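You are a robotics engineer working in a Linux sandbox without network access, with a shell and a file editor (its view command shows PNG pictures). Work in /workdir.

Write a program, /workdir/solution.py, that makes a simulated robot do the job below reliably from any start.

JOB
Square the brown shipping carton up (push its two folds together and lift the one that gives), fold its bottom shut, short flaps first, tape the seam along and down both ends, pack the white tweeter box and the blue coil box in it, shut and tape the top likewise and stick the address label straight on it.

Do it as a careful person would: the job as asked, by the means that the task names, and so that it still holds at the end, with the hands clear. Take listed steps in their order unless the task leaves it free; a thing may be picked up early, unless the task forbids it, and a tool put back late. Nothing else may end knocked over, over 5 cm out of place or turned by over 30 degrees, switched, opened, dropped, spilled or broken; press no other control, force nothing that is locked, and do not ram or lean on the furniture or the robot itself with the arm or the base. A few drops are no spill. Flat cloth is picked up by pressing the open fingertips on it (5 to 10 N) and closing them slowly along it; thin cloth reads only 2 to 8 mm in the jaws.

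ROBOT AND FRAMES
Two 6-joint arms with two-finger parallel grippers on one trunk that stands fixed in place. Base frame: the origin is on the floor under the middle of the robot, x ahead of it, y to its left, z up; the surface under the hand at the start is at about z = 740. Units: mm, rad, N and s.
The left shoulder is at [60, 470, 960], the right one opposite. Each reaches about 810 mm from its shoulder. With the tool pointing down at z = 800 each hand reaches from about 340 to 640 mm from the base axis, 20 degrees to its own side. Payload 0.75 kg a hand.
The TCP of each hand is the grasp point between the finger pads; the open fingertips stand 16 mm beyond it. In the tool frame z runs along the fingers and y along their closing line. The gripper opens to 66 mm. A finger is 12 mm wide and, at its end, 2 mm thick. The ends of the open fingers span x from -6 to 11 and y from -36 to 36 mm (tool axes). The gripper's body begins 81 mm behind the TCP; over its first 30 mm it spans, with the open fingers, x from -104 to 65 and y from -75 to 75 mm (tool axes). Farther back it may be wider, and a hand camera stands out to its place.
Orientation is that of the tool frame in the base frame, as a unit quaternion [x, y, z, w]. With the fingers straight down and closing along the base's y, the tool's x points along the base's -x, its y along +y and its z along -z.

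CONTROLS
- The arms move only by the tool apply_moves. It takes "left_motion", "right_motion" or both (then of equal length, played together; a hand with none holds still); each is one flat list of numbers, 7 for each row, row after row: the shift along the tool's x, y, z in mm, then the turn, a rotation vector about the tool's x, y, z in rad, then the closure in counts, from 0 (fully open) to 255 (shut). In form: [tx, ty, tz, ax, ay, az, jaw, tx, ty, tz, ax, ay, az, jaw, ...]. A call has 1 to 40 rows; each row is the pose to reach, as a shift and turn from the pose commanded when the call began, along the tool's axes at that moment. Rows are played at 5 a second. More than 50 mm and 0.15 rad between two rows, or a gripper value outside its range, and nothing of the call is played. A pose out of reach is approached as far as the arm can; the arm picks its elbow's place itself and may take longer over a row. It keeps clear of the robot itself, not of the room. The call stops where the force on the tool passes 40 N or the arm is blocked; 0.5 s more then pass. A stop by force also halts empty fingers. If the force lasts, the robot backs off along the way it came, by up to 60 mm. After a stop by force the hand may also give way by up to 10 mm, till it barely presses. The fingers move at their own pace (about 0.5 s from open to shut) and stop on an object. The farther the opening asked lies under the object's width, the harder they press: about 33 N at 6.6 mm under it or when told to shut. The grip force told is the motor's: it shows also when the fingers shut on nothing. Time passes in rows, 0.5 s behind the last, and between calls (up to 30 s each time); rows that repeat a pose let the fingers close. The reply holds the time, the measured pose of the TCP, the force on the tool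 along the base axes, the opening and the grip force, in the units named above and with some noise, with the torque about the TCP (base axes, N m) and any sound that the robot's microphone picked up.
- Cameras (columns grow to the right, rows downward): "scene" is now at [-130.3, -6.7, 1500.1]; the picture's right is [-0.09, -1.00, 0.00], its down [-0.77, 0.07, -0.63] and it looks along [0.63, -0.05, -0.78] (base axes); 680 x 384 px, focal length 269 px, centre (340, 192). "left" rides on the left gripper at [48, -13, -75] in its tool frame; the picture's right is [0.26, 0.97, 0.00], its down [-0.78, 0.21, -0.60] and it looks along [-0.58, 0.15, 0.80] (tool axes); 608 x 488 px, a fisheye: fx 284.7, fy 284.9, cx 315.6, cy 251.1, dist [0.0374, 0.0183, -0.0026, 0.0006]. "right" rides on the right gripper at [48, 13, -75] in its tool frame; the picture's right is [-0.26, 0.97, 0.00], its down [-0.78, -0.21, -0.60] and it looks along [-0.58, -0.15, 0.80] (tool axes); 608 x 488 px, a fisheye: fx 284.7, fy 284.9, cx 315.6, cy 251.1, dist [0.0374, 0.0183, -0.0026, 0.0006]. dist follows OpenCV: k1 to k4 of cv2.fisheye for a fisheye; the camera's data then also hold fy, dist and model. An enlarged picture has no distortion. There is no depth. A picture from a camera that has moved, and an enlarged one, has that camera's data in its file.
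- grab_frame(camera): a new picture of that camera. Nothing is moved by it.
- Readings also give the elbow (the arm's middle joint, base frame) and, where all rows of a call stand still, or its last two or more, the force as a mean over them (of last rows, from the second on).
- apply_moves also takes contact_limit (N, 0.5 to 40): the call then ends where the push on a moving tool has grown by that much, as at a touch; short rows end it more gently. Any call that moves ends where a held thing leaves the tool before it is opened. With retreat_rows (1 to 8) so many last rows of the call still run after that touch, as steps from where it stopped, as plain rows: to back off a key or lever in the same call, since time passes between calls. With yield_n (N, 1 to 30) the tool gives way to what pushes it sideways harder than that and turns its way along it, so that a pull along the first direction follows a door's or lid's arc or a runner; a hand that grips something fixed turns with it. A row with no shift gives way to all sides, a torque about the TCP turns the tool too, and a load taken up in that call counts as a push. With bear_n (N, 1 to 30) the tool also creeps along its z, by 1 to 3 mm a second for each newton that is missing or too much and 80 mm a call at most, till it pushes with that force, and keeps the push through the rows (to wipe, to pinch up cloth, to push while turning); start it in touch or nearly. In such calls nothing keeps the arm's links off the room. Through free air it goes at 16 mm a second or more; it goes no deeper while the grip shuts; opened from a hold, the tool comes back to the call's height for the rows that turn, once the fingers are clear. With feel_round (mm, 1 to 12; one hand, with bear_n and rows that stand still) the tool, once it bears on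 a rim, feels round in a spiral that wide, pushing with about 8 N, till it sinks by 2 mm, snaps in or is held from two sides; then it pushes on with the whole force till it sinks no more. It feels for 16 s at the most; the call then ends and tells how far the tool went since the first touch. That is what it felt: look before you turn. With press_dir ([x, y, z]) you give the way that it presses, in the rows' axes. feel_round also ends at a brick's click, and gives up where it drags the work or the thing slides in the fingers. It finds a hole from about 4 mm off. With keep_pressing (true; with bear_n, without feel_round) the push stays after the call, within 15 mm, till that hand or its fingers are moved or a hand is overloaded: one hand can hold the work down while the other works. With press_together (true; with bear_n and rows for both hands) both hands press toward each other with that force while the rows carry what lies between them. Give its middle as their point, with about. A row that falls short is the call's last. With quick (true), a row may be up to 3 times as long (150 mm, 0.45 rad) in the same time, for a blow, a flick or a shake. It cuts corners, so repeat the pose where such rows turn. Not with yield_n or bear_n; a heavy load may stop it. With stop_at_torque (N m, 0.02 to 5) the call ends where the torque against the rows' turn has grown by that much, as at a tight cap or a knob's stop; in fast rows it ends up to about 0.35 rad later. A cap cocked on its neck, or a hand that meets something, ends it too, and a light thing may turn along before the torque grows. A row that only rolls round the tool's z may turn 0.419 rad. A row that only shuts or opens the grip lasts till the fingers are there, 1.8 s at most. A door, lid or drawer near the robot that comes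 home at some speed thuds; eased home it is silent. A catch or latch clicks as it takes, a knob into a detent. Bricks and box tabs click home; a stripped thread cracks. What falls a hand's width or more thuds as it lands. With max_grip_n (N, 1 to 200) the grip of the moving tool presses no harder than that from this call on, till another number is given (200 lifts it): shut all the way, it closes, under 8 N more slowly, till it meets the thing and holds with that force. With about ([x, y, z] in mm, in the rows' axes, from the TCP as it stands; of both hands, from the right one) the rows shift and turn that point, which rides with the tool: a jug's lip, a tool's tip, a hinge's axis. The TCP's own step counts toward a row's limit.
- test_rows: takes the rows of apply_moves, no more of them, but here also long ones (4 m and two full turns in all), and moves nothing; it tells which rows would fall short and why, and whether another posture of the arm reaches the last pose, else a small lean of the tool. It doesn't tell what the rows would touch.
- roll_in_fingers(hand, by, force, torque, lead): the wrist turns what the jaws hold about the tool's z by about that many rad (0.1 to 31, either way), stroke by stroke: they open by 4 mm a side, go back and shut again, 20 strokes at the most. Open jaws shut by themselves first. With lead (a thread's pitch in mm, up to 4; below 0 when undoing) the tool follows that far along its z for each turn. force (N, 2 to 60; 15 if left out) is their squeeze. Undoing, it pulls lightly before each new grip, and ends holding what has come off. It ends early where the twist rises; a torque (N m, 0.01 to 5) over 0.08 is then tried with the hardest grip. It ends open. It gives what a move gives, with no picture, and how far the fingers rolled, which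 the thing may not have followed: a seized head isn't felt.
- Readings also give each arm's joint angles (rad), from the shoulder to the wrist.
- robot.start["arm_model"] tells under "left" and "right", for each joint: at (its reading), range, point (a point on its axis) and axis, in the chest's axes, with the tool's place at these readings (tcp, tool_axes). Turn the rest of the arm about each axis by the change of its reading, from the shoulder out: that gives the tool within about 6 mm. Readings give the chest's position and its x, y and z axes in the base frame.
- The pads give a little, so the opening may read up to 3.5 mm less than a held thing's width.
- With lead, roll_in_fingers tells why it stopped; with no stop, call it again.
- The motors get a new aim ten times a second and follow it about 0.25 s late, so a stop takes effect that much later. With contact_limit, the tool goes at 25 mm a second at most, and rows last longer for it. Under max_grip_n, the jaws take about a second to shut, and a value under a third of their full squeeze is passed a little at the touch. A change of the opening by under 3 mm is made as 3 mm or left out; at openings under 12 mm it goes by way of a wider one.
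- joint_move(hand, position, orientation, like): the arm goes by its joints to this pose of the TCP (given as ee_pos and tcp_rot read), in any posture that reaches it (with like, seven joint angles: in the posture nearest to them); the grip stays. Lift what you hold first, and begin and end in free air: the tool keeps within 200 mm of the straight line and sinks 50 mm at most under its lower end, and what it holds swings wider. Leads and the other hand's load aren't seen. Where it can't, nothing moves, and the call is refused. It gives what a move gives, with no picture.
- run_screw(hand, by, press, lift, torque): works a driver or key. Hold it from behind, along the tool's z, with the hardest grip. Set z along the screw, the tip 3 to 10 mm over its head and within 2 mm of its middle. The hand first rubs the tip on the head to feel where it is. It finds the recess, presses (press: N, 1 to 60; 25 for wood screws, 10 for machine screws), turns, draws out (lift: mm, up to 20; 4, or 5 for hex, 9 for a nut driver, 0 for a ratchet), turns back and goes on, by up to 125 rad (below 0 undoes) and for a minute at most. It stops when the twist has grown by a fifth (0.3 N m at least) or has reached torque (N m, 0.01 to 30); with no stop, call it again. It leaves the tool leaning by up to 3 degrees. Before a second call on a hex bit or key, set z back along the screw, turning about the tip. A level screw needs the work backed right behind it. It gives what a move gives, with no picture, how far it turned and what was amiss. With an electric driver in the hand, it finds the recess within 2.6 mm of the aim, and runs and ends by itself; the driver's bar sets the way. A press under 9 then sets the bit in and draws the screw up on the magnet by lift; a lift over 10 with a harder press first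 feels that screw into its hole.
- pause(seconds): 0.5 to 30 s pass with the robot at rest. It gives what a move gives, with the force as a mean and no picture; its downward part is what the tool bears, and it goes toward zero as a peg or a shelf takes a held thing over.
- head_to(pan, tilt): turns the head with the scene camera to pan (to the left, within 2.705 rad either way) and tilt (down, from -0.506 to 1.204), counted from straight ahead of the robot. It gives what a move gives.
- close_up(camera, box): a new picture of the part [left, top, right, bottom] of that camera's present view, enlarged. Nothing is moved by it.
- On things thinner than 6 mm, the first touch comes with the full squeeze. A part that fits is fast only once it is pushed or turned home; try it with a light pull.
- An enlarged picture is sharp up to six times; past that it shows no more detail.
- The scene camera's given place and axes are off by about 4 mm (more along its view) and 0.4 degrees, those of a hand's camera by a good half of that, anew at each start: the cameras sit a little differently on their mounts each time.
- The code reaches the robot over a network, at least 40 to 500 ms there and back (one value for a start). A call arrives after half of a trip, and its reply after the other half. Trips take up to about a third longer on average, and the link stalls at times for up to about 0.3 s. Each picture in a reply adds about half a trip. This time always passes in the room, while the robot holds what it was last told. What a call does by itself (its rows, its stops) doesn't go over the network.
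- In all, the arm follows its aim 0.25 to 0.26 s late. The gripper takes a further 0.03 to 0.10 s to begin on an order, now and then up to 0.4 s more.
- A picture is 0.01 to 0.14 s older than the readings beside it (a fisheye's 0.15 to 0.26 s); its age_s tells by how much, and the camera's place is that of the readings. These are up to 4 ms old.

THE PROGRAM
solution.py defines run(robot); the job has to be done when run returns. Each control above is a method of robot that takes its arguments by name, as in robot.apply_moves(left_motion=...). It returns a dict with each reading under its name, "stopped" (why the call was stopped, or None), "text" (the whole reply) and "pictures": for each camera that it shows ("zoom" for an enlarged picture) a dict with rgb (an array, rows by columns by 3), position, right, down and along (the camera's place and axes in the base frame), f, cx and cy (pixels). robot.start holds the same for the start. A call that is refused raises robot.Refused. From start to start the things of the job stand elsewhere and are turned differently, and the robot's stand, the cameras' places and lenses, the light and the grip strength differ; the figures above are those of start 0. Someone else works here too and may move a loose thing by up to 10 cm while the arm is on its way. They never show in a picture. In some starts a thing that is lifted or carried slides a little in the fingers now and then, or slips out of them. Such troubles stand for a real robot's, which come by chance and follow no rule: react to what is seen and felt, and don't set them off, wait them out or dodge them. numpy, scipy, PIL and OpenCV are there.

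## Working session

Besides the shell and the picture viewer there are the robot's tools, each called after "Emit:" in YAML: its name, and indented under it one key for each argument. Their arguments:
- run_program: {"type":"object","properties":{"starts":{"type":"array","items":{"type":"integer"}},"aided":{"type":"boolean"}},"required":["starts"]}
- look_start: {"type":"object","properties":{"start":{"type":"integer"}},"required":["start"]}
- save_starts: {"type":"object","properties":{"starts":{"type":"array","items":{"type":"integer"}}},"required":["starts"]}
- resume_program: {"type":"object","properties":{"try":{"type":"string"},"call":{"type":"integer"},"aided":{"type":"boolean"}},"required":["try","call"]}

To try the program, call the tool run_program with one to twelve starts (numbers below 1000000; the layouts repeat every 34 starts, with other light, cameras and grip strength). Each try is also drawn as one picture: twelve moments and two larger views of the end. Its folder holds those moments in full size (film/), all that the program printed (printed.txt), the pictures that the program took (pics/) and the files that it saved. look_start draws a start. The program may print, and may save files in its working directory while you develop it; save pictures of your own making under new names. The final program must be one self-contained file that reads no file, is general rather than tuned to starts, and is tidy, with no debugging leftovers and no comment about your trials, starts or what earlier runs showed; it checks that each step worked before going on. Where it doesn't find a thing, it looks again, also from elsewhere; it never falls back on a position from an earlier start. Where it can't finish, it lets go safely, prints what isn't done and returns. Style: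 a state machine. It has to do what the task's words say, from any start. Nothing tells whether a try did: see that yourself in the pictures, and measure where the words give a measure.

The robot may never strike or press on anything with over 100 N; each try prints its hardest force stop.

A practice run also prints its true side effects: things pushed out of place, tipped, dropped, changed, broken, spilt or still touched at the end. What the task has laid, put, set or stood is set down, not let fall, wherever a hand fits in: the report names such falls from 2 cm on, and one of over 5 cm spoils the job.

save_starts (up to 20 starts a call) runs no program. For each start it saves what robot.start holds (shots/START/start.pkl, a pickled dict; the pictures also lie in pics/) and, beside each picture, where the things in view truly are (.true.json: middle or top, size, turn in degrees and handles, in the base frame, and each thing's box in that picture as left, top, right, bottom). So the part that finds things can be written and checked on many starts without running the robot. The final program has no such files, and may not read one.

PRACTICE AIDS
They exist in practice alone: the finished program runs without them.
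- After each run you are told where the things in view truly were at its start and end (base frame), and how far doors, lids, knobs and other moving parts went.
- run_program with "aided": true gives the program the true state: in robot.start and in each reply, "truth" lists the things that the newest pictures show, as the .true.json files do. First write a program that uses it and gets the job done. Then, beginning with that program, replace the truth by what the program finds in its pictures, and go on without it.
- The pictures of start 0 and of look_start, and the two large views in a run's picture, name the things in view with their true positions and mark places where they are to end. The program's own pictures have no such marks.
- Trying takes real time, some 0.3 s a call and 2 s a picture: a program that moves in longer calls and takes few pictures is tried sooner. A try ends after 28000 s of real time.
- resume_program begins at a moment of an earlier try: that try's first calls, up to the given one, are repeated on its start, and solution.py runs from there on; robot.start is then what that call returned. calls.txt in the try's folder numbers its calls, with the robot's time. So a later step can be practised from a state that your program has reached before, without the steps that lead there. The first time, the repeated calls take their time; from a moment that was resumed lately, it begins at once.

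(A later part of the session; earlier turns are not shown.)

```bash
cd /workdir && cat src/h_job.py
```

```text
# ---------------------------------------------------------------- the job

STEPS = SQUARE, BOTTOM, PACK, TOP, STICK, TIDY = ('square the carton', 'shut the bottom', 'pack the boxes', 'shut the top',
                                                  'stick the label on straight', 'put the tray back')
TRIES = 4
# After trouble a state begins anew, or these earlier ones do.
FALLBACK = {**dict.fromkeys(('push_open', 'take_fold', 'raise_fold', 'overbend', 'stand_up', 'lay_over'), 'find_carton'),
            **dict.fromkeys(('take_gun', 'tape', 'check_tape'), 'hold_flaps'), 'fold_long': 'fold_short'}


class Job:
    """The state machine. Each state does one step, checks it and returns the next state; after trouble the hands
    let go and the state begins anew, with a fresh look."""

    def __init__(self, robot):
        self.rig = Rig(robot)
        self.scene = Scene(self.rig)
        self.planner = Planner(self.scene)
        self.things, self.arms = self.scene.things, self.rig.arms
        self.on_flaps = True            # the carton stands on its top flaps while its bottom is shut
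        self.halves = 0                 # how many halves of the seam are taped
        self.packed = []
        self.tray_home = self.gun_home = self.held_gun = self.pinch = None
        self.done = set()

    def run(self, state):
        failures = collections.Counter()
        while state:
            step = state.__name__, self.on_flaps, self.halves, len(self.packed)
            try:
                state = state()
            except Trouble as trouble:
                failures[step] += 1
                print(f'{state.__name__}: {trouble}')
                self.let_go()
                state = getattr(self, FALLBACK.get(state.__name__, state.__name__))
                if failures[step] == TRIES:
                    break
        with contextlib.suppress(Trouble):
            if TIDY not in self.done and self.tray_home is not None:
                self.tidy_up()
        with contextlib.suppress(Trouble):
            self.scene.park(*HANDS)
        left = [step for step in STEPS if step not in self.done]
        print(f'Not done: {", ".join(left)}.' if left else 'The job is done.')

    def let_go(self):
        """Lays the tape gun down if it is held; opens the fingers a little and draws the hands back."""
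        for _ in range(3):
            if self.held_gun and self.arms[RIGHT].gap > 8:
                with contextlib.suppress(Trouble):
                    self.rig.move({RIGHT: [drawn_back(self.arms[RIGHT].pose)]})
                    self.lay_gun_down()
        if self.held_gun:
            self.things[TAPE_GUN], self.held_gun = Thing(lying_gun, self.gun_home), None
        self.scene.free_hands = HANDS
        things = [TABLE_TOP, *self.scene.solids()]
        near = {hand: arm.pose._replace(gap=min(arm.gap + 12, OPEN)) for hand, arm in self.arms.items()
                if clearance(hull(arm.pose), things) < 40}
        for poses in (near, {hand: drawn_back(pose) for hand, pose in near.items()}) if near else ():
            with contextlib.suppress(Trouble):
                self.rig.move({hand: [pose] for hand, pose in poses.items()}, max_grip_n=200)

    # ------------------------------------------------------------ what several states need

    @property
    def carton(self):
        return self.things[CARTON].values

    @property
    def unpacked(self):
        return [name for name in BOXES if name not in self.packed]

    def lying(self, values):
        return Thing(functools.partial(lying_carton, shut=BOTTOM in self.done), values, [10])

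    def standing(self, values, flaps, on_flaps):
        return Thing(functools.partial(standing_carton, on_flaps=on_flaps), [*values[:3], 90, *[flaps] * 4], [3] + [8] * 4)

    def reach_for(self, name, planner):
        def plan_for(values):
            rating, plan = planner(values)
            check(rating > -1, f'the {name} is out of reach')
            return plan

        return self.scene.reach_for(name, plan_for)

    def locate_tray(self):
        """Finds the tray, and the boxes that it has taken along."""
        before = self.things[PARTS_TRAY].values
        values = self.scene.locate(PARTS_TRAY).values
        for name in self.unpacked:
            self.things[name].values = self.things[name].values + values - before
            self.scene.glance(name, SCENE, reach=30)
        return values

    def slide_tray(self, goal):
        """The left hand slides the tray, with what is in it, to the goal."""
        start = self.things[PARTS_TRAY].values
        if norm((goal - start)[:2]) < 12:
            return
        plan = self.reach_for(PARTS_TRAY, lambda values: self.planner.sliding(values, vec(*goal[:2], values[2])))
        self.rig.move(part(plan, 1, 2))
        self.rig.settle(LEFT)
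        self.rig.move(part(plan, 2, 3), step=6)
        plan = offset(plan, {LEFT: Z * (3 - (self.rig.advance(LEFT, -Z, 14, lag=1.5, step=2) or 14))})
        self.rig.shift(LEFT, Z * 4.5)
        check(2 < self.rig.grip(LEFT, 0, 12) < 9, "the tray's rim was missed")
        self.rig.move(part(plan, 3, 4), step=8)
        self.rig.grip(LEFT, 17)
        self.rig.move(part(plan, 4))
        self.things[PARTS_TRAY].values = vec(*goal[:2], start[2])
        for name in self.unpacked:
            self.things[name].values = self.things[name].values + at(goal - start, 0)
        self.scene.park(LEFT)
        check(norm((self.locate_tray() - goal)[:2]) < 15, 'the tray did not come along')

    def squeeze(self, plan):
        """The left hand comes to its wall, and the right one presses the carton against it; gives the rest of the plan."""
        self.rig.move(part(plan, 1, 2))
        self.rig.settle(*HANDS)
        self.rig.move({LEFT: plan[LEFT][2:3]}, step=4)
        gone = self.rig.advance(RIGHT, unit(plan[RIGHT][2].place - plan[RIGHT][1].place), 44, lag=7, against=LEFT)
        check(gone, 'the fingertips do not meet the carton')
        tips = {hand: np.array([pose.place + pose.axes @ TIP for pose in poses]) for hand, poses in plan.items()}
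        ways = [unit(right - left) * (gone - 14) for left, right in zip(tips[LEFT], tips[RIGHT])]
        return {LEFT: plan[LEFT][3:], RIGHT: [shifted(pose, -way) for pose, way in zip(plan[RIGHT], ways)][3:]}

    def bring(self, room_at, spots, what):
        """Unless there is room where the carton stands, slides and turns it, stroke by stroke, to a spot with room."""
        carrying, goal = functools.partial(self.planner.carrying, on_flaps=self.on_flaps), None
        for strokes in range(9):
            if room_at(self.scene.locate(CARTON).values[:3]) > 3 - strokes / 3:
                return
            if goal is None:
                if self.planner.free(body(WORK_SPOTS[0]), CARTON, FEEDER) < 12:
                    self.slide_tray(self.planner.tray_away(self.locate_tray()))
                goal = choose(spots, lambda spot: least(rating(spot) for rating in (self.planner.stands, room_at)), what)
            end = self.planner.stroke(self.carton[:3], goal, TURNING_SPOTS, body, carrying)
            plan = self.squeeze(self.reach_for(CARTON, lambda values: carrying(values[:3], end)))
            self.rig.move(part(plan, 0, -1), step=8, angle=0.07)
            self.things[CARTON].values[:3] = end
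            self.rig.move(part(plan, -1), step=20)
        raise Trouble('the carton does not come to its spot')

    def bring_to_work(self):
        self.bring(functools.partial(self.planner.work_room, on_flaps=self.on_flaps), WORK_SPOTS, 'fold and tape the carton')

    def check_shut(self, hand):
        """The long flaps are shut if the fingertips that press on them are at the height of the walls."""
        height = self.arms[hand].tip[2] - wall_middle(self.on_flaps) - LONG_HINGE
        check(-8 < height < 10, 'the long flaps do not lie shut')

    # ------------------------------------------------------------ states: squaring up

    def survey(self):
        for hand in HANDS:
            self.rig.take_over(hand)
        self.things.clear()
        self.scene.park(*HANDS)
        self.rig.turn_head(-0.35, 0.85)
        self.scene.survey()
        self.scene.calibrate()
        self.tray_home = self.scene.locate(PARTS_TRAY).values.copy()
        return self.make_room

    def make_room(self):
        self.slide_tray(self.planner.tray_away(self.locate_tray()))
        return self.lay_out

    def lay_out(self):
        """Slides the flat carton to where both hands reach its folds."""
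        for strokes in range(9):
            if self.planner.flat_room(self.scene.locate(CARTON).values) > 3 - strokes / 3:
                return self.push_open
            end = self.planner.stroke(self.carton, self.planner.flat_spot(self.carton), FLAT_SPOTS, flat_carton, self.planner.dragging)
            plan = self.reach_for(CARTON, lambda values: self.planner.dragging(values, end))
            self.rig.move(part(plan, 1, 2))
            depths = {hand: self.rig.advance(hand, -Z, 36, lag=8 if hand == LEFT else 5.5) for hand in plan}
            check(all(depths.values()), 'the fingertips do not meet the carton')
            plan = offset(plan, {hand: Z * (10 - depth) for hand, depth in depths.items()})
            self.rig.move(part(plan, 2, -1), step=8)
            self.things[CARTON].values = end
            self.rig.move(part(plan, -1), step=20)
        raise Trouble('the flat carton does not come to its spot')

    def flank(self, plan):
        """Takes the hands down beside the folds, the left one to the table."""
        self.rig.move(part(plan, 1, 2))
        self.rig.settle(*HANDS)
        check(self.rig.advance(LEFT, -Z, 21, lag=2.5), 'the left fingertips do not find the table')

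    def push_open(self):
        """Pushes the folds together, and lifts the right one as it gives."""
        self.flank(self.reach_for(CARTON, lambda values: self.planner.squaring(opened(values, 0))))
        frame, left, right = Frame(opened(self.carton, 0)), self.arms[LEFT], self.arms[RIGHT]
        check(self.rig.advance(RIGHT, -Z, 21, lag=2.5), 'the right fingertip does not find the table')
        self.rig.shift(RIGHT, Z * (right.lag[2] + 7))
        self.rig.settle(RIGHT)
        self.rig.shift(RIGHT, -frame.u * 12)
        check(self.rig.advance(RIGHT, -frame.u, 48, lag=14, stall=0.3), 'the folds were missed')
        self.rig.move({RIGHT: [shifted(right.aim, Z * 24), shifted(right.aim, Z * 27 - frame.u * 7)]}, step=4)
        fold = (left.aim.place + left.aim.axes @ TIP - frame.middle) @ frame.u
        self.things[CARTON] = self.lying([*frame(fold + LENGTH / 2 + 2)[:2], frame.yaw, 12])
        return self.raise_fold

    def take_fold(self):
        """Takes up the carton again where it has sprung back part of the way."""
        self.flank(self.reach_for(CARTON, self.planner.squaring))
        self.rig.move({RIGHT: [on_arc(Frame(self.carton), self.carton[3], push, -5) for push in (-8, 12)]}, step=4)
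        return self.raise_fold

    def raise_fold(self):
        frame = Frame(self.carton)
        arc = ((20, 22), (28, 16), (36, 12), (45, 9), (55, 7), (65, 5), (76, 4), (86, 3))
        self.rig.move({RIGHT: [on_arc(frame, shear, push) for shear, push in arc if shear >= min(self.carton[3] + 5, 86)]}, step=10)
        self.carton[3] = 86
        check(self.scene.glance(CARTON, SCENE, reach=30) and self.carton[3] > 70, 'the carton has not risen')
        return self.overbend

    def overbend(self):
        """Bends the creases well past square, and holds them there, so that they spring back to square."""
        frame = Frame(self.carton)
        check(self.rig.advance(RIGHT, -Z, 30, step=2), 'the finger does not meet the carton')
        start = self.arms[RIGHT].aim.place - on_arc(frame, self.carton[3], 0).place
        self.rig.shift(LEFT, Z * 8 - frame.u * 10)
        self.scene.park(LEFT)
        self.rig.move({RIGHT: [shifted(on_arc(frame, shear, 0), start) for shear in (*range(90, 131, 5), 132)]}, step=10)
        self.rig.wait(90)
        self.rig.move({RIGHT: [on_arc(frame, shear, 3) for shear in (128, 120, 110, 100, 95)] + [on_arc(frame, 90, -5, 70)]}, step=10)
        self.carton[3] = 90
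        check(self.scene.glance(CARTON, SCENE) and abs(self.carton[3] - 90) < 6, 'the carton is not square')
        self.done.add(SQUARE)
        return self.stand_up

    def find_carton(self):
        """Looks how the carton has come to rest, and goes on from there."""
        self.scene.park(*HANDS)
        place = self.carton[:3]
        if SQUARE not in self.done:
            cases = [(Thing(flat_carton, place), self.lay_out), *((self.lying([*place, shear]), self.take_fold) for shear in (30, 55, 85))]
        elif BOTTOM not in self.done:
            cases = [(self.lying([*place, 90]), self.stand_up), (self.standing(place, 0, True), self.fold_short)]
        else:
            cases = [(self.lying([*place, 90]), self.stand_up), (self.standing(place, 90, True), self.lay_over),
                     (self.standing(place, 0, False), self.pack)]
        state = cases[self.scene.tell(CARTON, [thing for thing, _ in cases])][1]
        self.on_flaps = BOTTOM not in self.done or state == self.lay_over
        return state

    def stand_up(self):
        """Takes the lying carton by its upper long flap, and stands it with that end up."""
        goal = self.planner.standing_spot(self.carton, self.on_flaps)
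        plan = self.reach_for(CARTON, lambda values: self.planner.raising(values, goal, self.on_flaps))
        self.rig.move(part(plan, 1, 2))
        self.rig.settle(RIGHT)
        self.rig.move(part(plan, 2, 3))
        self.rig.move(part(plan, 3, 4), step=5, rest=5, max_grip_n=200)
        check(0.8 < self.arms[RIGHT].gap < 12, 'the flap was missed')
        self.rig.move(part(plan, 4, 7), step=10, angle=0.07)
        self.rig.advance(RIGHT, -Z, 70, step=4)
        self.things[CARTON] = self.standing(goal, 0, self.on_flaps)
        self.rig.grip(RIGHT, 30)
        self.rig.shift(RIGHT, Z * 75)
        self.scene.park(RIGHT)
        check(self.scene.glance(CARTON, SCENE), 'the carton does not stand')
        return self.fold_short if self.on_flaps else self.pack

    # ------------------------------------------------------------ states: shutting an end

    def fold_short(self):
        self.bring_to_work()
        plan = self.reach_for(CARTON, lambda values: self.planner.short_flaps(values, self.on_flaps))
        self.rig.move(part(plan, 1, 2), max_grip_n=200)
        self.rig.settle(*HANDS)
        self.rig.move(part(plan, 2, -5), step=8)
        for k in (-5, -4, -3):
            with contextlib.suppress(Stopped):
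                self.rig.move(part(plan, k, k + 1), rest=4)
        self.rig.move(part(plan, -3), step=15)
        self.things[CARTON].values[4:6] = 90
        return self.fold_long

    def fold_long(self):
        plan = self.reach_for(CARTON, lambda values: self.planner.long_flaps(values, self.on_flaps))
        self.rig.move(part(plan, 1, 2))
        self.rig.settle(*HANDS)
        self.rig.move(part(plan, 2), step=6)
        for hand in HANDS:
            self.rig.advance(hand, -Z, 30, lag=2.5)
            self.check_shut(hand)
        self.carton[6:8] = 90
        self.scene.glance(CARTON, SCENE, reach=30)
        left, frame = self.arms[LEFT], Frame(self.carton)
        self.rig.shift(RIGHT, frame.u * 70)
        self.rig.move({LEFT: [shifted(hold_pose(self.carton, self.on_flaps, 12, along, -24 + gap / 2, gap), -left.lag)
                              for along, gap in ((-60, 0), (-66, 16), (-72, 32), (-78, 48))]}, step=4)
        self.rig.advance(LEFT, -Z, 36, lag=6)
        self.rig.shift(RIGHT, Z * 90 + frame.u * 30)
        self.check_shut(LEFT)
        return self.take_gun

    def hold_flaps(self):
        """Brings the half of the seam that is not taped to the right, and holds the flaps down with the left hand."""
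        self.bring_to_work()
        self.scene.park(RIGHT)
        plan = self.reach_for(CARTON, lambda values: (0, {LEFT: [hold_pose(values, self.on_flaps, up) for up in (70, 15)]}))
        self.rig.move(part(plan, 1))
        self.rig.advance(LEFT, -Z, 51, lag=9)
        self.check_shut(LEFT)
        return self.take_gun

    def take_gun(self):
        self.scene.free_hands = [RIGHT]
        plan = self.reach_for(TAPE_GUN, self.planner.arming)
        check(self.scene.glance(CARTON, SCENE, reach=30), 'the carton is not where it was held')
        self.rig.move(part(plan, 1, 2))
        check(15 < self.rig.grip(RIGHT, 0) < 30, "the tape gun's handle was missed")
        found, self.held_gun = self.things.pop(TAPE_GUN).values, IN_LINE
        if self.gun_home is None or apart(found, self.gun_home) > 30:
            self.gun_home = found
        self.rig.move(part(plan, 2), step=15, angle=0.08, rest=4)
        return self.tape

    def lay_gun_down(self):
        poses = gun_plan(self.gun_home)[RIGHT]
        self.rig.move({RIGHT: [*poses[:1:-1], poses[1]._replace(gap=0)]}, step=15, angle=0.08)
        self.rig.grip(RIGHT, OPEN)
        self.things[TAPE_GUN], self.held_gun = Thing(lying_gun, self.gun_home), None
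        self.rig.move({RIGHT: poses[:1]})

    def tape(self):
        """Tapes from the middle of the seam to its right end, and down that end."""
        for first, last in ((0, 2), (2, 3), (3, 7), (7, 8), (8, None)):
            check(self.arms[RIGHT].gap > 15, 'the tape gun is not in the hand')
            self.held_gun = self.scene.measure(RIGHT, self.held_gun, gun)
            self.rig.move(roller_plan(self.carton, self.on_flaps, self.held_gun, ROLLER_WAY[first:last]), step=8, angle=0.06, rest=4)
        self.lay_gun_down()
        return self.check_tape

    def check_tape(self):
        self.rig.move({LEFT: [hold_pose(self.carton, self.on_flaps, 70)]})
        self.scene.free_hands = HANDS
        frame = Frame(self.scene.locate(CARTON).values)
        top = wall_middle(self.on_flaps) - TABLE + LONG_HINGE
        self.scene.travel(RIGHT, view_pose(self.carton, self.on_flaps), rest=6)
        picture = self.rig.look(RIGHT)
        check(taped(picture, [frame(along, 0, top) for along in range(0, 101, 10)], frame.v), 'the seam is not taped')
        check(taped(picture, [frame(LENGTH / 2 + CARD, 0, top - down) for down in range(15, 41, 5)], frame.v),
              'the tape does not run down the end')
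        self.halves += 1
        if self.halves == 1:
            self.carton[2] -= 180
            return self.hold_flaps
        self.halves = 0
        self.done.add(BOTTOM if self.on_flaps else TOP)
        return self.lay_over if self.on_flaps else self.take_label

    def lay_over(self):
        self.bring(lambda carton: self.planner.lying_spot(carton)[0] * 2, WORK_SPOTS, 'lay the carton over')
        lying = self.planner.lying_spot(self.carton[:3])[1]
        plan = self.squeeze(self.reach_for(CARTON, lambda values: self.planner.tipping(values, lying)))
        self.rig.move(plan, step=8, angle=0.06)
        self.on_flaps = False
        self.things[CARTON] = self.lying(lying)
        self.scene.park(*HANDS)
        check(self.scene.glance(CARTON, SCENE), 'the carton does not lie on its side')
        return self.stand_up

    # ------------------------------------------------------------ states: packing and labelling

    def pack(self):
        name = self.unpacked[0]
        floor = TABLE + 4 + sum(BOXES[other][2] for other in self.packed)
        self.scene.locate(CARTON)
        self.slide_tray(self.planner.tray_near(self.locate_tray(), self.carton))
        plan = self.reach_for(name, lambda values: self.planner.packing(name, values, self.carton, floor))
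        self.rig.move({RIGHT: [shifted(plan[RIGHT][1], Z * 32)]})
        self.rig.settle(RIGHT)
        self.rig.move(part(plan, 1, 2), step=6)
        check(abs(self.rig.grip(RIGHT, 0, 10) - BOXES[name][0]) < 5, f'the {name} box was missed')
        self.rig.move(part(plan, 2, 6), step=15)
        self.rig.move(part(plan, 6), step=3)
        self.rig.grip(RIGHT, OPEN)
        self.rig.move({RIGHT: [plan[RIGHT][4]._replace(gap=OPEN)]})
        self.packed.append(name)
        del self.things[name]
        if self.unpacked:
            return self.pack
        self.done.add(PACK)
        return self.fold_short

    def take_label(self):
        self.scene.park(*HANDS)
        self.things[CARTON] = Thing(shut_carton, self.carton[:4], [3])
        pinches = self.planner.pinches(self.scene.locate(FEEDER).values)
        self.bring(lambda carton: self.planner.labelling(carton, pinches)[0], LABEL_SPOTS, 'stick the label on')
        self.pinch = self.planner.labelling(self.carton, pinches)[1]
        plan = self.reach_for(FEEDER, lambda values: self.planner.peeling(values, *self.pinch))
        self.rig.move(part(plan, 1, 2))
        self.rig.settle(LEFT)
        self.rig.move(part(plan, 2, 3), step=4)
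        self.rig.grip(LEFT, 0)
        self.rig.move(part(plan, 4), step=5)
        return self.lay_label

    def lay_label(self):
        """The left hand lays the label down as the cameras guide it; the right one holds it while the left lets go."""
        held, roll = pinched(*self.pinch), self.pinch[1]
        spot = label_spot(self.carton)
        self.scene.travel(LEFT, lay_plan(spot, held, roll)[LEFT][0])
        self.scene.travel(RIGHT, view_pose(spot, False))
        check(self.scene.glance(CARTON, SCENE, RIGHT), 'the carton is not in its place')
        spot = label_spot(self.carton)
        for _ in range(2):
            self.rig.settle(LEFT)
            held = self.scene.measure(LEFT, held, label)
            plan = lay_plan(spot, held, roll)
            self.rig.move(part(plan, 0, 1), rest=4)
        self.rig.move(part(plan, 1, 6), step=4)
        self.scene.travel(RIGHT, dab_pose(spot, 20, 70))
        self.dab(spot, 20)
        self.rig.move(part(plan, 6), step=4)
        self.scene.park(LEFT)
        self.rig.shift(RIGHT, Z * 50)
        self.things[STUCK_LABEL] = Thing(stuck_label, spot)
        return self.press_label

    def press_label(self):
        self.scene.park(RIGHT)
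        check(self.scene.glance(STUCK_LABEL, SCENE, reach=40), 'the label is not on the carton')
        spot = self.things[STUCK_LABEL].values
        self.scene.travel(RIGHT, dab_pose(spot, 48, 50))
        for along in (48, -15, -48):
            self.dab(spot, along)
            self.rig.shift(RIGHT, Z * 30)
        self.scene.park(RIGHT)
        self.scene.locate(CARTON)
        check(self.scene.glance(STUCK_LABEL, SCENE, reach=40), 'the label is not on the carton')
        if abs(self.things[STUCK_LABEL].yaw - self.carton[2]) < 5:
            self.done.add(STICK)
        return self.tidy_up

    def dab(self, spot, along):
        self.rig.move({RIGHT: [dab_pose(spot, along, 25), dab_pose(spot, along, 8)]})
        self.rig.advance(RIGHT, -Z, 24, lag=3)

    def tidy_up(self):
        self.scene.park(RIGHT)
        self.slide_tray(self.tray_home)
        self.done.add(TIDY)


def run(robot):
    job = Job(robot)
    job.run(job.survey)
```

```bash
cd /workdir && cat src/d_rig.py src/c_things.py
```

```text
# ---------------------------------------------------------------- the robot

SCENE = 'scene'
SHOULDER_LIFT = np.eye(6)[1]


class Stopped(Trouble):
    """The robot ended a move early."""


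def corrected(picture, errors):
    """The picture with its camera's true place. Errors: six joint offsets, then the mount's shift and turn."""
    read = true = Pose(np.zeros(3), np.eye(3))
    if picture['camera'] in HANDS:
        read, true = (forward(picture['camera'], picture['joints'] + offsets) for offsets in (0, errors[:6]))
    place, axes = picture['given']
    right, down, along = (true.axes @ matrix(errors[9:]) @ read.axes.T @ axes).T
    return {**picture, 'position': true.place + true.axes @ (read.axes.T @ (place - read.place) + errors[6:9]),
            'right': right, 'down': down, 'along': along}


class Arm:
    """One arm: the pose wanted (aim), the pose sent for it, and where the hand has got to."""

    def __init__(self, hand, reply):
        self.hand, self.errors = hand, np.zeros(12)
        self.play = vec((0.12, 1.1, 0.38, 0.1, 0.2, 0.18), (0, -0.5, -0.1, 0, -0.1, 0))     # friction and sag
        self.read(reply)
        self.restart(OPEN)

    def read(self, reply):
        self.joints = np.delete(reply[self.hand + '_joint angles'], 2)
        self.gap = reply[self.hand + '_finger_gap']
        self.reading = vec(*reply[self.hand + '_ee_pos']), vec(*reply[self.hand + '_tcp_rot'])

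    def restart(self, gap):
        """After a stop the robot counts its rows from where the hand is."""
        self.aim, self.sent = self.pose._replace(gap=gap), forward(self.hand, self.joints)
        self.slack, self.trim = np.zeros(6), np.zeros((2, 6))

    def recalibrate(self, errors):
        self.aim = forward(self.hand, inverse(self.hand, self.aim) + (errors - self.errors)[:6])._replace(gap=self.aim.gap)
        self.errors = errors

    @property
    def pose(self):
        return forward(self.hand, self.joints + self.errors[:6])

    @property
    def tip(self):
        return self.pose.place + self.pose.axes @ TIP

    @property
    def lag(self):
        return self.pose.place - self.aim.place

    def command(self, pose):
        """Takes a new aim, and gives the pose to send for it: one that leads by the joints' friction and sag."""
        q = inverse(self.hand, pose)
        travel = np.degrees(q - inverse(self.hand, self.aim))
        self.aim, self.slack = pose, np.clip(self.slack + np.clip(travel / 0.12, -1.2, 1.2), -1, 1)
        far = (norm(wrist(self.hand, pose)[:2]) - 450) / 100
        friction, sag = self.play + self.trim + np.outer((0.2, -0.3), SHOULDER_LIFT) * far
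        lead = np.radians(self.slack * friction + sag)
        return forward(self.hand, q + lead - self.errors[:6])._replace(gap=pose.gap)

    def shortfall(self):
        """The friction and the sag that would explain what the hand, at rest in free air, misses its aim by."""
        miss = np.clip(np.degrees(inverse(self.hand, self.aim) - self.joints - self.errors[:6]), -1, 1)
        return vec(self.slack, np.ones(6)) * miss * (np.abs(self.slack) > 0.9), miss


class Rig:
    """The robot's controls, in the base frame and calibrated."""

    def __init__(self, robot):
        self.robot = robot
        self.arms = {hand: Arm(hand, robot.start) for hand in HANDS}
        self.head_errors, self.view = np.zeros(12), None

    def call(self, control, **arguments):
        try:
            reply = getattr(self.robot, control)(**arguments)
        except self.robot.Refused as refusal:
            raise Trouble(f'{control} was refused: {refusal}') from None
        if 'left_joint angles' in reply:
            for arm in self.arms.values():
                arm.read(reply)
        return reply

    def take_over(self, hand):
        """A small move by the joints makes the robot count its rows from where the hand is."""
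        place, rotation = self.arms[hand].reading
        place = place + Z * 10 + unit(at(SHOULDER[hand] - place, 0)) * 30
        self.call('joint_move', hand=hand, position=place.tolist(), orientation=rotation.tolist())
        self.arms[hand].restart(self.arms[hand].aim.gap)

    def wait(self, seconds):
        for part in np.diff(np.linspace(0, seconds, int(np.ceil(seconds / 30)) + 1)):
            self.call('pause', seconds=float(part))

    def move(self, plan, step=12.0, angle=0.1, rest=2, **options):
        """Takes each hand of the plan through its poses, in time with the other, and rests there for some rows."""
        aims = {hand: [self.arms[hand].aim] for hand in plan}
        for goals in zip(*plan.values()):
            n = max(steps(aims[hand][-1], goal, step, angle) for hand, goal in zip(plan, goals))
            for path, goal in zip(aims.values(), goals):
                start = path[-1]
                goal = goal._replace(gap=start.gap) if goal.gap is None else goal
                path += [between(start, goal, k / n) for k in range(1, n + 1)]
        for hand, path in aims.items():
            limit = min(room(hand, path[0]), 0) - 3
            check(all(room(hand, pose) > limit for pose in path[1:]), f'the {hand} hand cannot follow its path')
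        rows = {hand: [self.arms[hand].sent] for hand in plan}
        for poses in list(zip(*aims.values()))[1:]:
            goals = [self.arms[hand].command(pose) for hand, pose in zip(plan, poses)]
            n = max(steps(path[-1], goal, 48, 0.145) for path, goal in zip(rows.values(), goals))
            for path, goal in zip(rows.values(), goals):
                path += [between(path[-1], goal, k / n) for k in range(1, n + 1)]
        rows = {hand: path[1:] + path[-1:] * rest for hand, path in rows.items()}
        for first in range(0, len(rows[hand]), 40):
            self.send({hand: path[first:first + 40] for hand, path in rows.items()}, options)

    def send(self, rows, options):
        motions = {}
        for hand, path in rows.items():
            place, axes, _ = self.arms[hand].sent
            motions[hand + '_motion'] = [float(x) for pose in path for x in (
                *(axes.T @ (pose.place - place)), *rotvec(axes.T @ pose.axes), round(255 * (1 - pose.gap / OPEN)))]
        reply = self.call('apply_moves', **motions, **options)
        stop = reply['stopped'] or ('out of reach' in reply['text'] and 'a row was out of reach')
        for hand, path in rows.items():
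            self.arms[hand].sent = path[-1]
        if stop:
            for hand, arm in self.arms.items():
                arm.restart(rows[hand][-1].gap if hand in rows else arm.aim.gap)
            raise Stopped(stop)

    def shift(self, hand, by, gap=None, **options):
        self.move({hand: [shifted(self.arms[hand].aim, by, gap)]}, **options)

    def grip(self, hand, gap, force=200):
        """Opens or shuts the fingers, and gives the opening that they have come to."""
        self.shift(hand, 0, gap, rest=7, max_grip_n=force)
        return self.arms[hand].gap

    def settle(self, *hands):
        for _ in range(3):
            off = [self.arms[hand] for hand in hands if norm(self.arms[hand].lag) > 1.5]
            if not off:
                break
            for arm in off:
                change, miss = arm.shortfall()
                arm.trim += 0.4 * change
                arm.slack = np.where(np.abs(miss) > 0.12, np.sign(miss), arm.slack)
            self.move({arm.hand: [arm.aim] for arm in off})

    def advance(self, hand, way, distance, lag=4.0, step=3.0, stall=0.6, against=None):
        """Moves a hand along the way till it stalls, missing that share of each step, and has fallen behind by `lag`;
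        gives how far, or None. What a hand that it presses against gives way counts too."""
        def behind():
            return ((self.arms[against].lag if against else 0) - self.arms[hand].lag) @ way

        free = behind() + 3
        for gone in np.arange(step, distance + step, step):
            before = behind()
            self.shift(hand, way * step, rest=1)
            if behind() - before < stall * step:
                free = behind()
            if behind() - free > lag:
                return gone
        return None

    def turn_head(self, pan, tilt):
        self.call('head_to', pan=pan, tilt=tilt)
        self.view = self.look(SCENE)

    def look(self, camera, points=None):
        """A calibrated picture; the scene camera zooms in on the points."""
        if points is None or camera != SCENE:
            picture = self.call('grab_frame', camera=camera)['pictures'][camera]
        else:
            pixels, size = project(self.view, points), vec(*self.view['rgb'].shape[1::-1])
            half = size / 2 * np.clip((np.ptp(pixels, axis=0) + 24) / size, 1 / 5, 1).max()
            middle = np.clip((pixels.min(0) + pixels.max(0)) / 2, half, size - half)
            box = [int(round(x)) for x in (*(middle - half), *(middle + half))]
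            picture = self.call('close_up', camera=camera, box=box)['pictures']['zoom']
        axes = np.stack([picture['right'], picture['down'], picture['along']], 1)
        picture = {**picture, 'camera': camera, 'given': (vec(*picture['position']), axes), 'maps': {}}
        if camera == SCENE:
            return corrected(picture, self.head_errors)
        return corrected({**picture, 'joints': self.arms[camera].joints}, self.arms[camera].errors)


# ---------------------------------------------------------------- the things of the job
# Each model turns [x, y, yaw, ...] into solids.

LENGTH, WIDTH, WALL, FLAP, CARD = 220.0, 150.0, 101.0, 74.0, 3.5
LONG_HINGE, SHORT_HINGE = 52.0, 48.0            # from the middle of the walls
FLAT_LENGTH, FLAT_WIDTH = 370.0, 252.5
BOXES = {'white': (56.0, 75.0, 48.0), 'blue': (50.0, 85.0, 40.0)}
TRAY, TRAY_FLOOR = (190.0, 140.0, 13.0), TABLE + 5
LABEL, FEEDER_TOP = (115.0, 76.5), TABLE + 75
HANDLE = vec(-234.5, 33.5, 0)                   # in the gun's axes: from the roller, x along the handle
GUN_MIDDLE = TABLE + 29


def placed(values, z, parts):
    axes = turn(Z, values[2])
    return [Solid(at(values, z) + axes @ vec(*offset), axes, shape, colour) for offset, shape, colour in parts]


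def flat_carton(values):
    """About its middle; the yaw points from the short top panel to the long one."""
    return placed(values, TABLE, [((-75, 0, 1.75), block(218, FLAT_WIDTH, CARD), 'card'),
                                  ((75, 0, 10.5), block(219, FLAT_WIDTH, CARD), 'card'),
                                  ((0.5, 0, 5.5), block(FLAT_LENGTH - 1, 245, 5), 'card')])


def tube(middle, axes, shear, upper, lower):
    """The opened carton: x runs along the long walls, z along the tube. The flaps at its two ends are folded
    inward by the angles in `upper` and `lower`, in the order -x, +x, -y, +y."""
    across = heading(shear)
    solids = []
    for k, (offset, along, length, hinge) in enumerate([
            (-X * LENGTH / 2, -across, WIDTH, SHORT_HINGE), (X * LENGTH / 2, across, WIDTH, SHORT_HINGE),
            (-across * WIDTH / 2, X, LENGTH, LONG_HINGE), (across * WIDTH / 2, -X, LENGTH, LONG_HINGE)]):
        out = np.cross(along, Z)
        wall = np.stack([along, -out, Z], 1)
        solids.append(Solid(middle + axes @ (offset + out * CARD / 2), axes @ wall, block(length + 3, CARD, WALL), 'card'))
        for end, angle in ((1, upper[k]), (-1, lower[k])):
            flap = wall @ turn(X, -end * angle)
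            place = offset + Z * end * hinge + flap @ vec(0, -CARD / 2, end * FLAP / 2)
            solids.append(Solid(middle + axes @ place, axes @ flap, block(length - 4, CARD, FLAP), 'card'))
    return solids


def lying_carton(values, shut=False):
    """About the long wall that it lies on: [x, y, yaw, shear]. Its far end may be shut."""
    middle = Frame(values)(WIDTH / 2 * cos(values[3]), 0, CARD + WIDTH / 2 * sin(values[3]))
    return tube(middle, turn(Z, values[2]) @ turn(X, 90), values[3], [0] * 4, [90 * shut] * 4)


def wall_middle(on_flaps):
    return TABLE + LONG_HINGE + (FLAP if on_flaps else 0.3)


def standing_carton(values, on_flaps):
    """On its top flaps or on its shut bottom: [x, y, yaw, shear, four upper flap angles]."""
    return tube(at(values, wall_middle(on_flaps)), turn(Z, values[2]), values[3], values[4:8], [90 * (not on_flaps)] * 4)


def shut_carton(values):
    return standing_carton([*values, 90, 90, 90, 90], False)


def tray(values):
    rim = tuple((x * (TRAY[0] / 2 - 13) + 13 * cos(a + b), y * (TRAY[1] / 2 - 13) + 13 * sin(a + b))
                for a, x, y in ((0, 1, 1), (90, -1, 1), (180, -1, -1), (270, 1, -1)) for b in (0, 45, 90))
    return placed(values, TABLE, [((0, 0, 8), prism(rim, 5), 'orange')])


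def box(name, values, floor=TRAY_FLOOR):
    width, length, height = BOXES[name]
    top = (0, block(width, length, 1)) if name == 'white' else (12.3, block(43, 45, 1))
    return placed(values, floor, [((0, 0, height / 2 - 0.5), block(width, length, height - 1), name),
                                  ((0, top[0], height - 0.5), top[1], 'bright')])


def feeder(values):
    """About the label's middle; the yaw points from the label's free end into the feeder."""
    return placed(values, TABLE, [((30, 0, 36), block(108, 118, 72), 'dark'), ((0, 0, 75), block(*LABEL, 0.5), 'bright')])


def label(middle, axes):
    return [Solid(middle, axes, block(*LABEL, 0.5), 'white')]


def stuck_label(values):
    return label(at(values, wall_middle(False) + LONG_HINGE + CARD), turn(Z, values[2]))


def gun(roller, axes):
    """The tape gun about its roller; z points to the side that is up as it lies."""
    plate = prism(((8, -5), (6, 12), (-95, 62), (-172, 62), (-172, 0), (-80, -14)), 3)
    parts = [((-105.5, 59, 1.5), drum(53.7, 47), 'orange'), (HANDLE + X * 3, block(124, 21, 31), 'red'),
             ((0, 0, -27.5), plate, None), ((0, 0, 0), drum(12, 52), None)]
    return [Solid(roller + axes @ vec(*offset), axes, shape, colour) for offset, shape, colour in parts]


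def lying_gun(values):
    """About the middle of its handle."""
    axes = turn(Z, values[2])
    return gun(at(values, GUN_MIDDLE) - axes @ HANDLE, axes)
```

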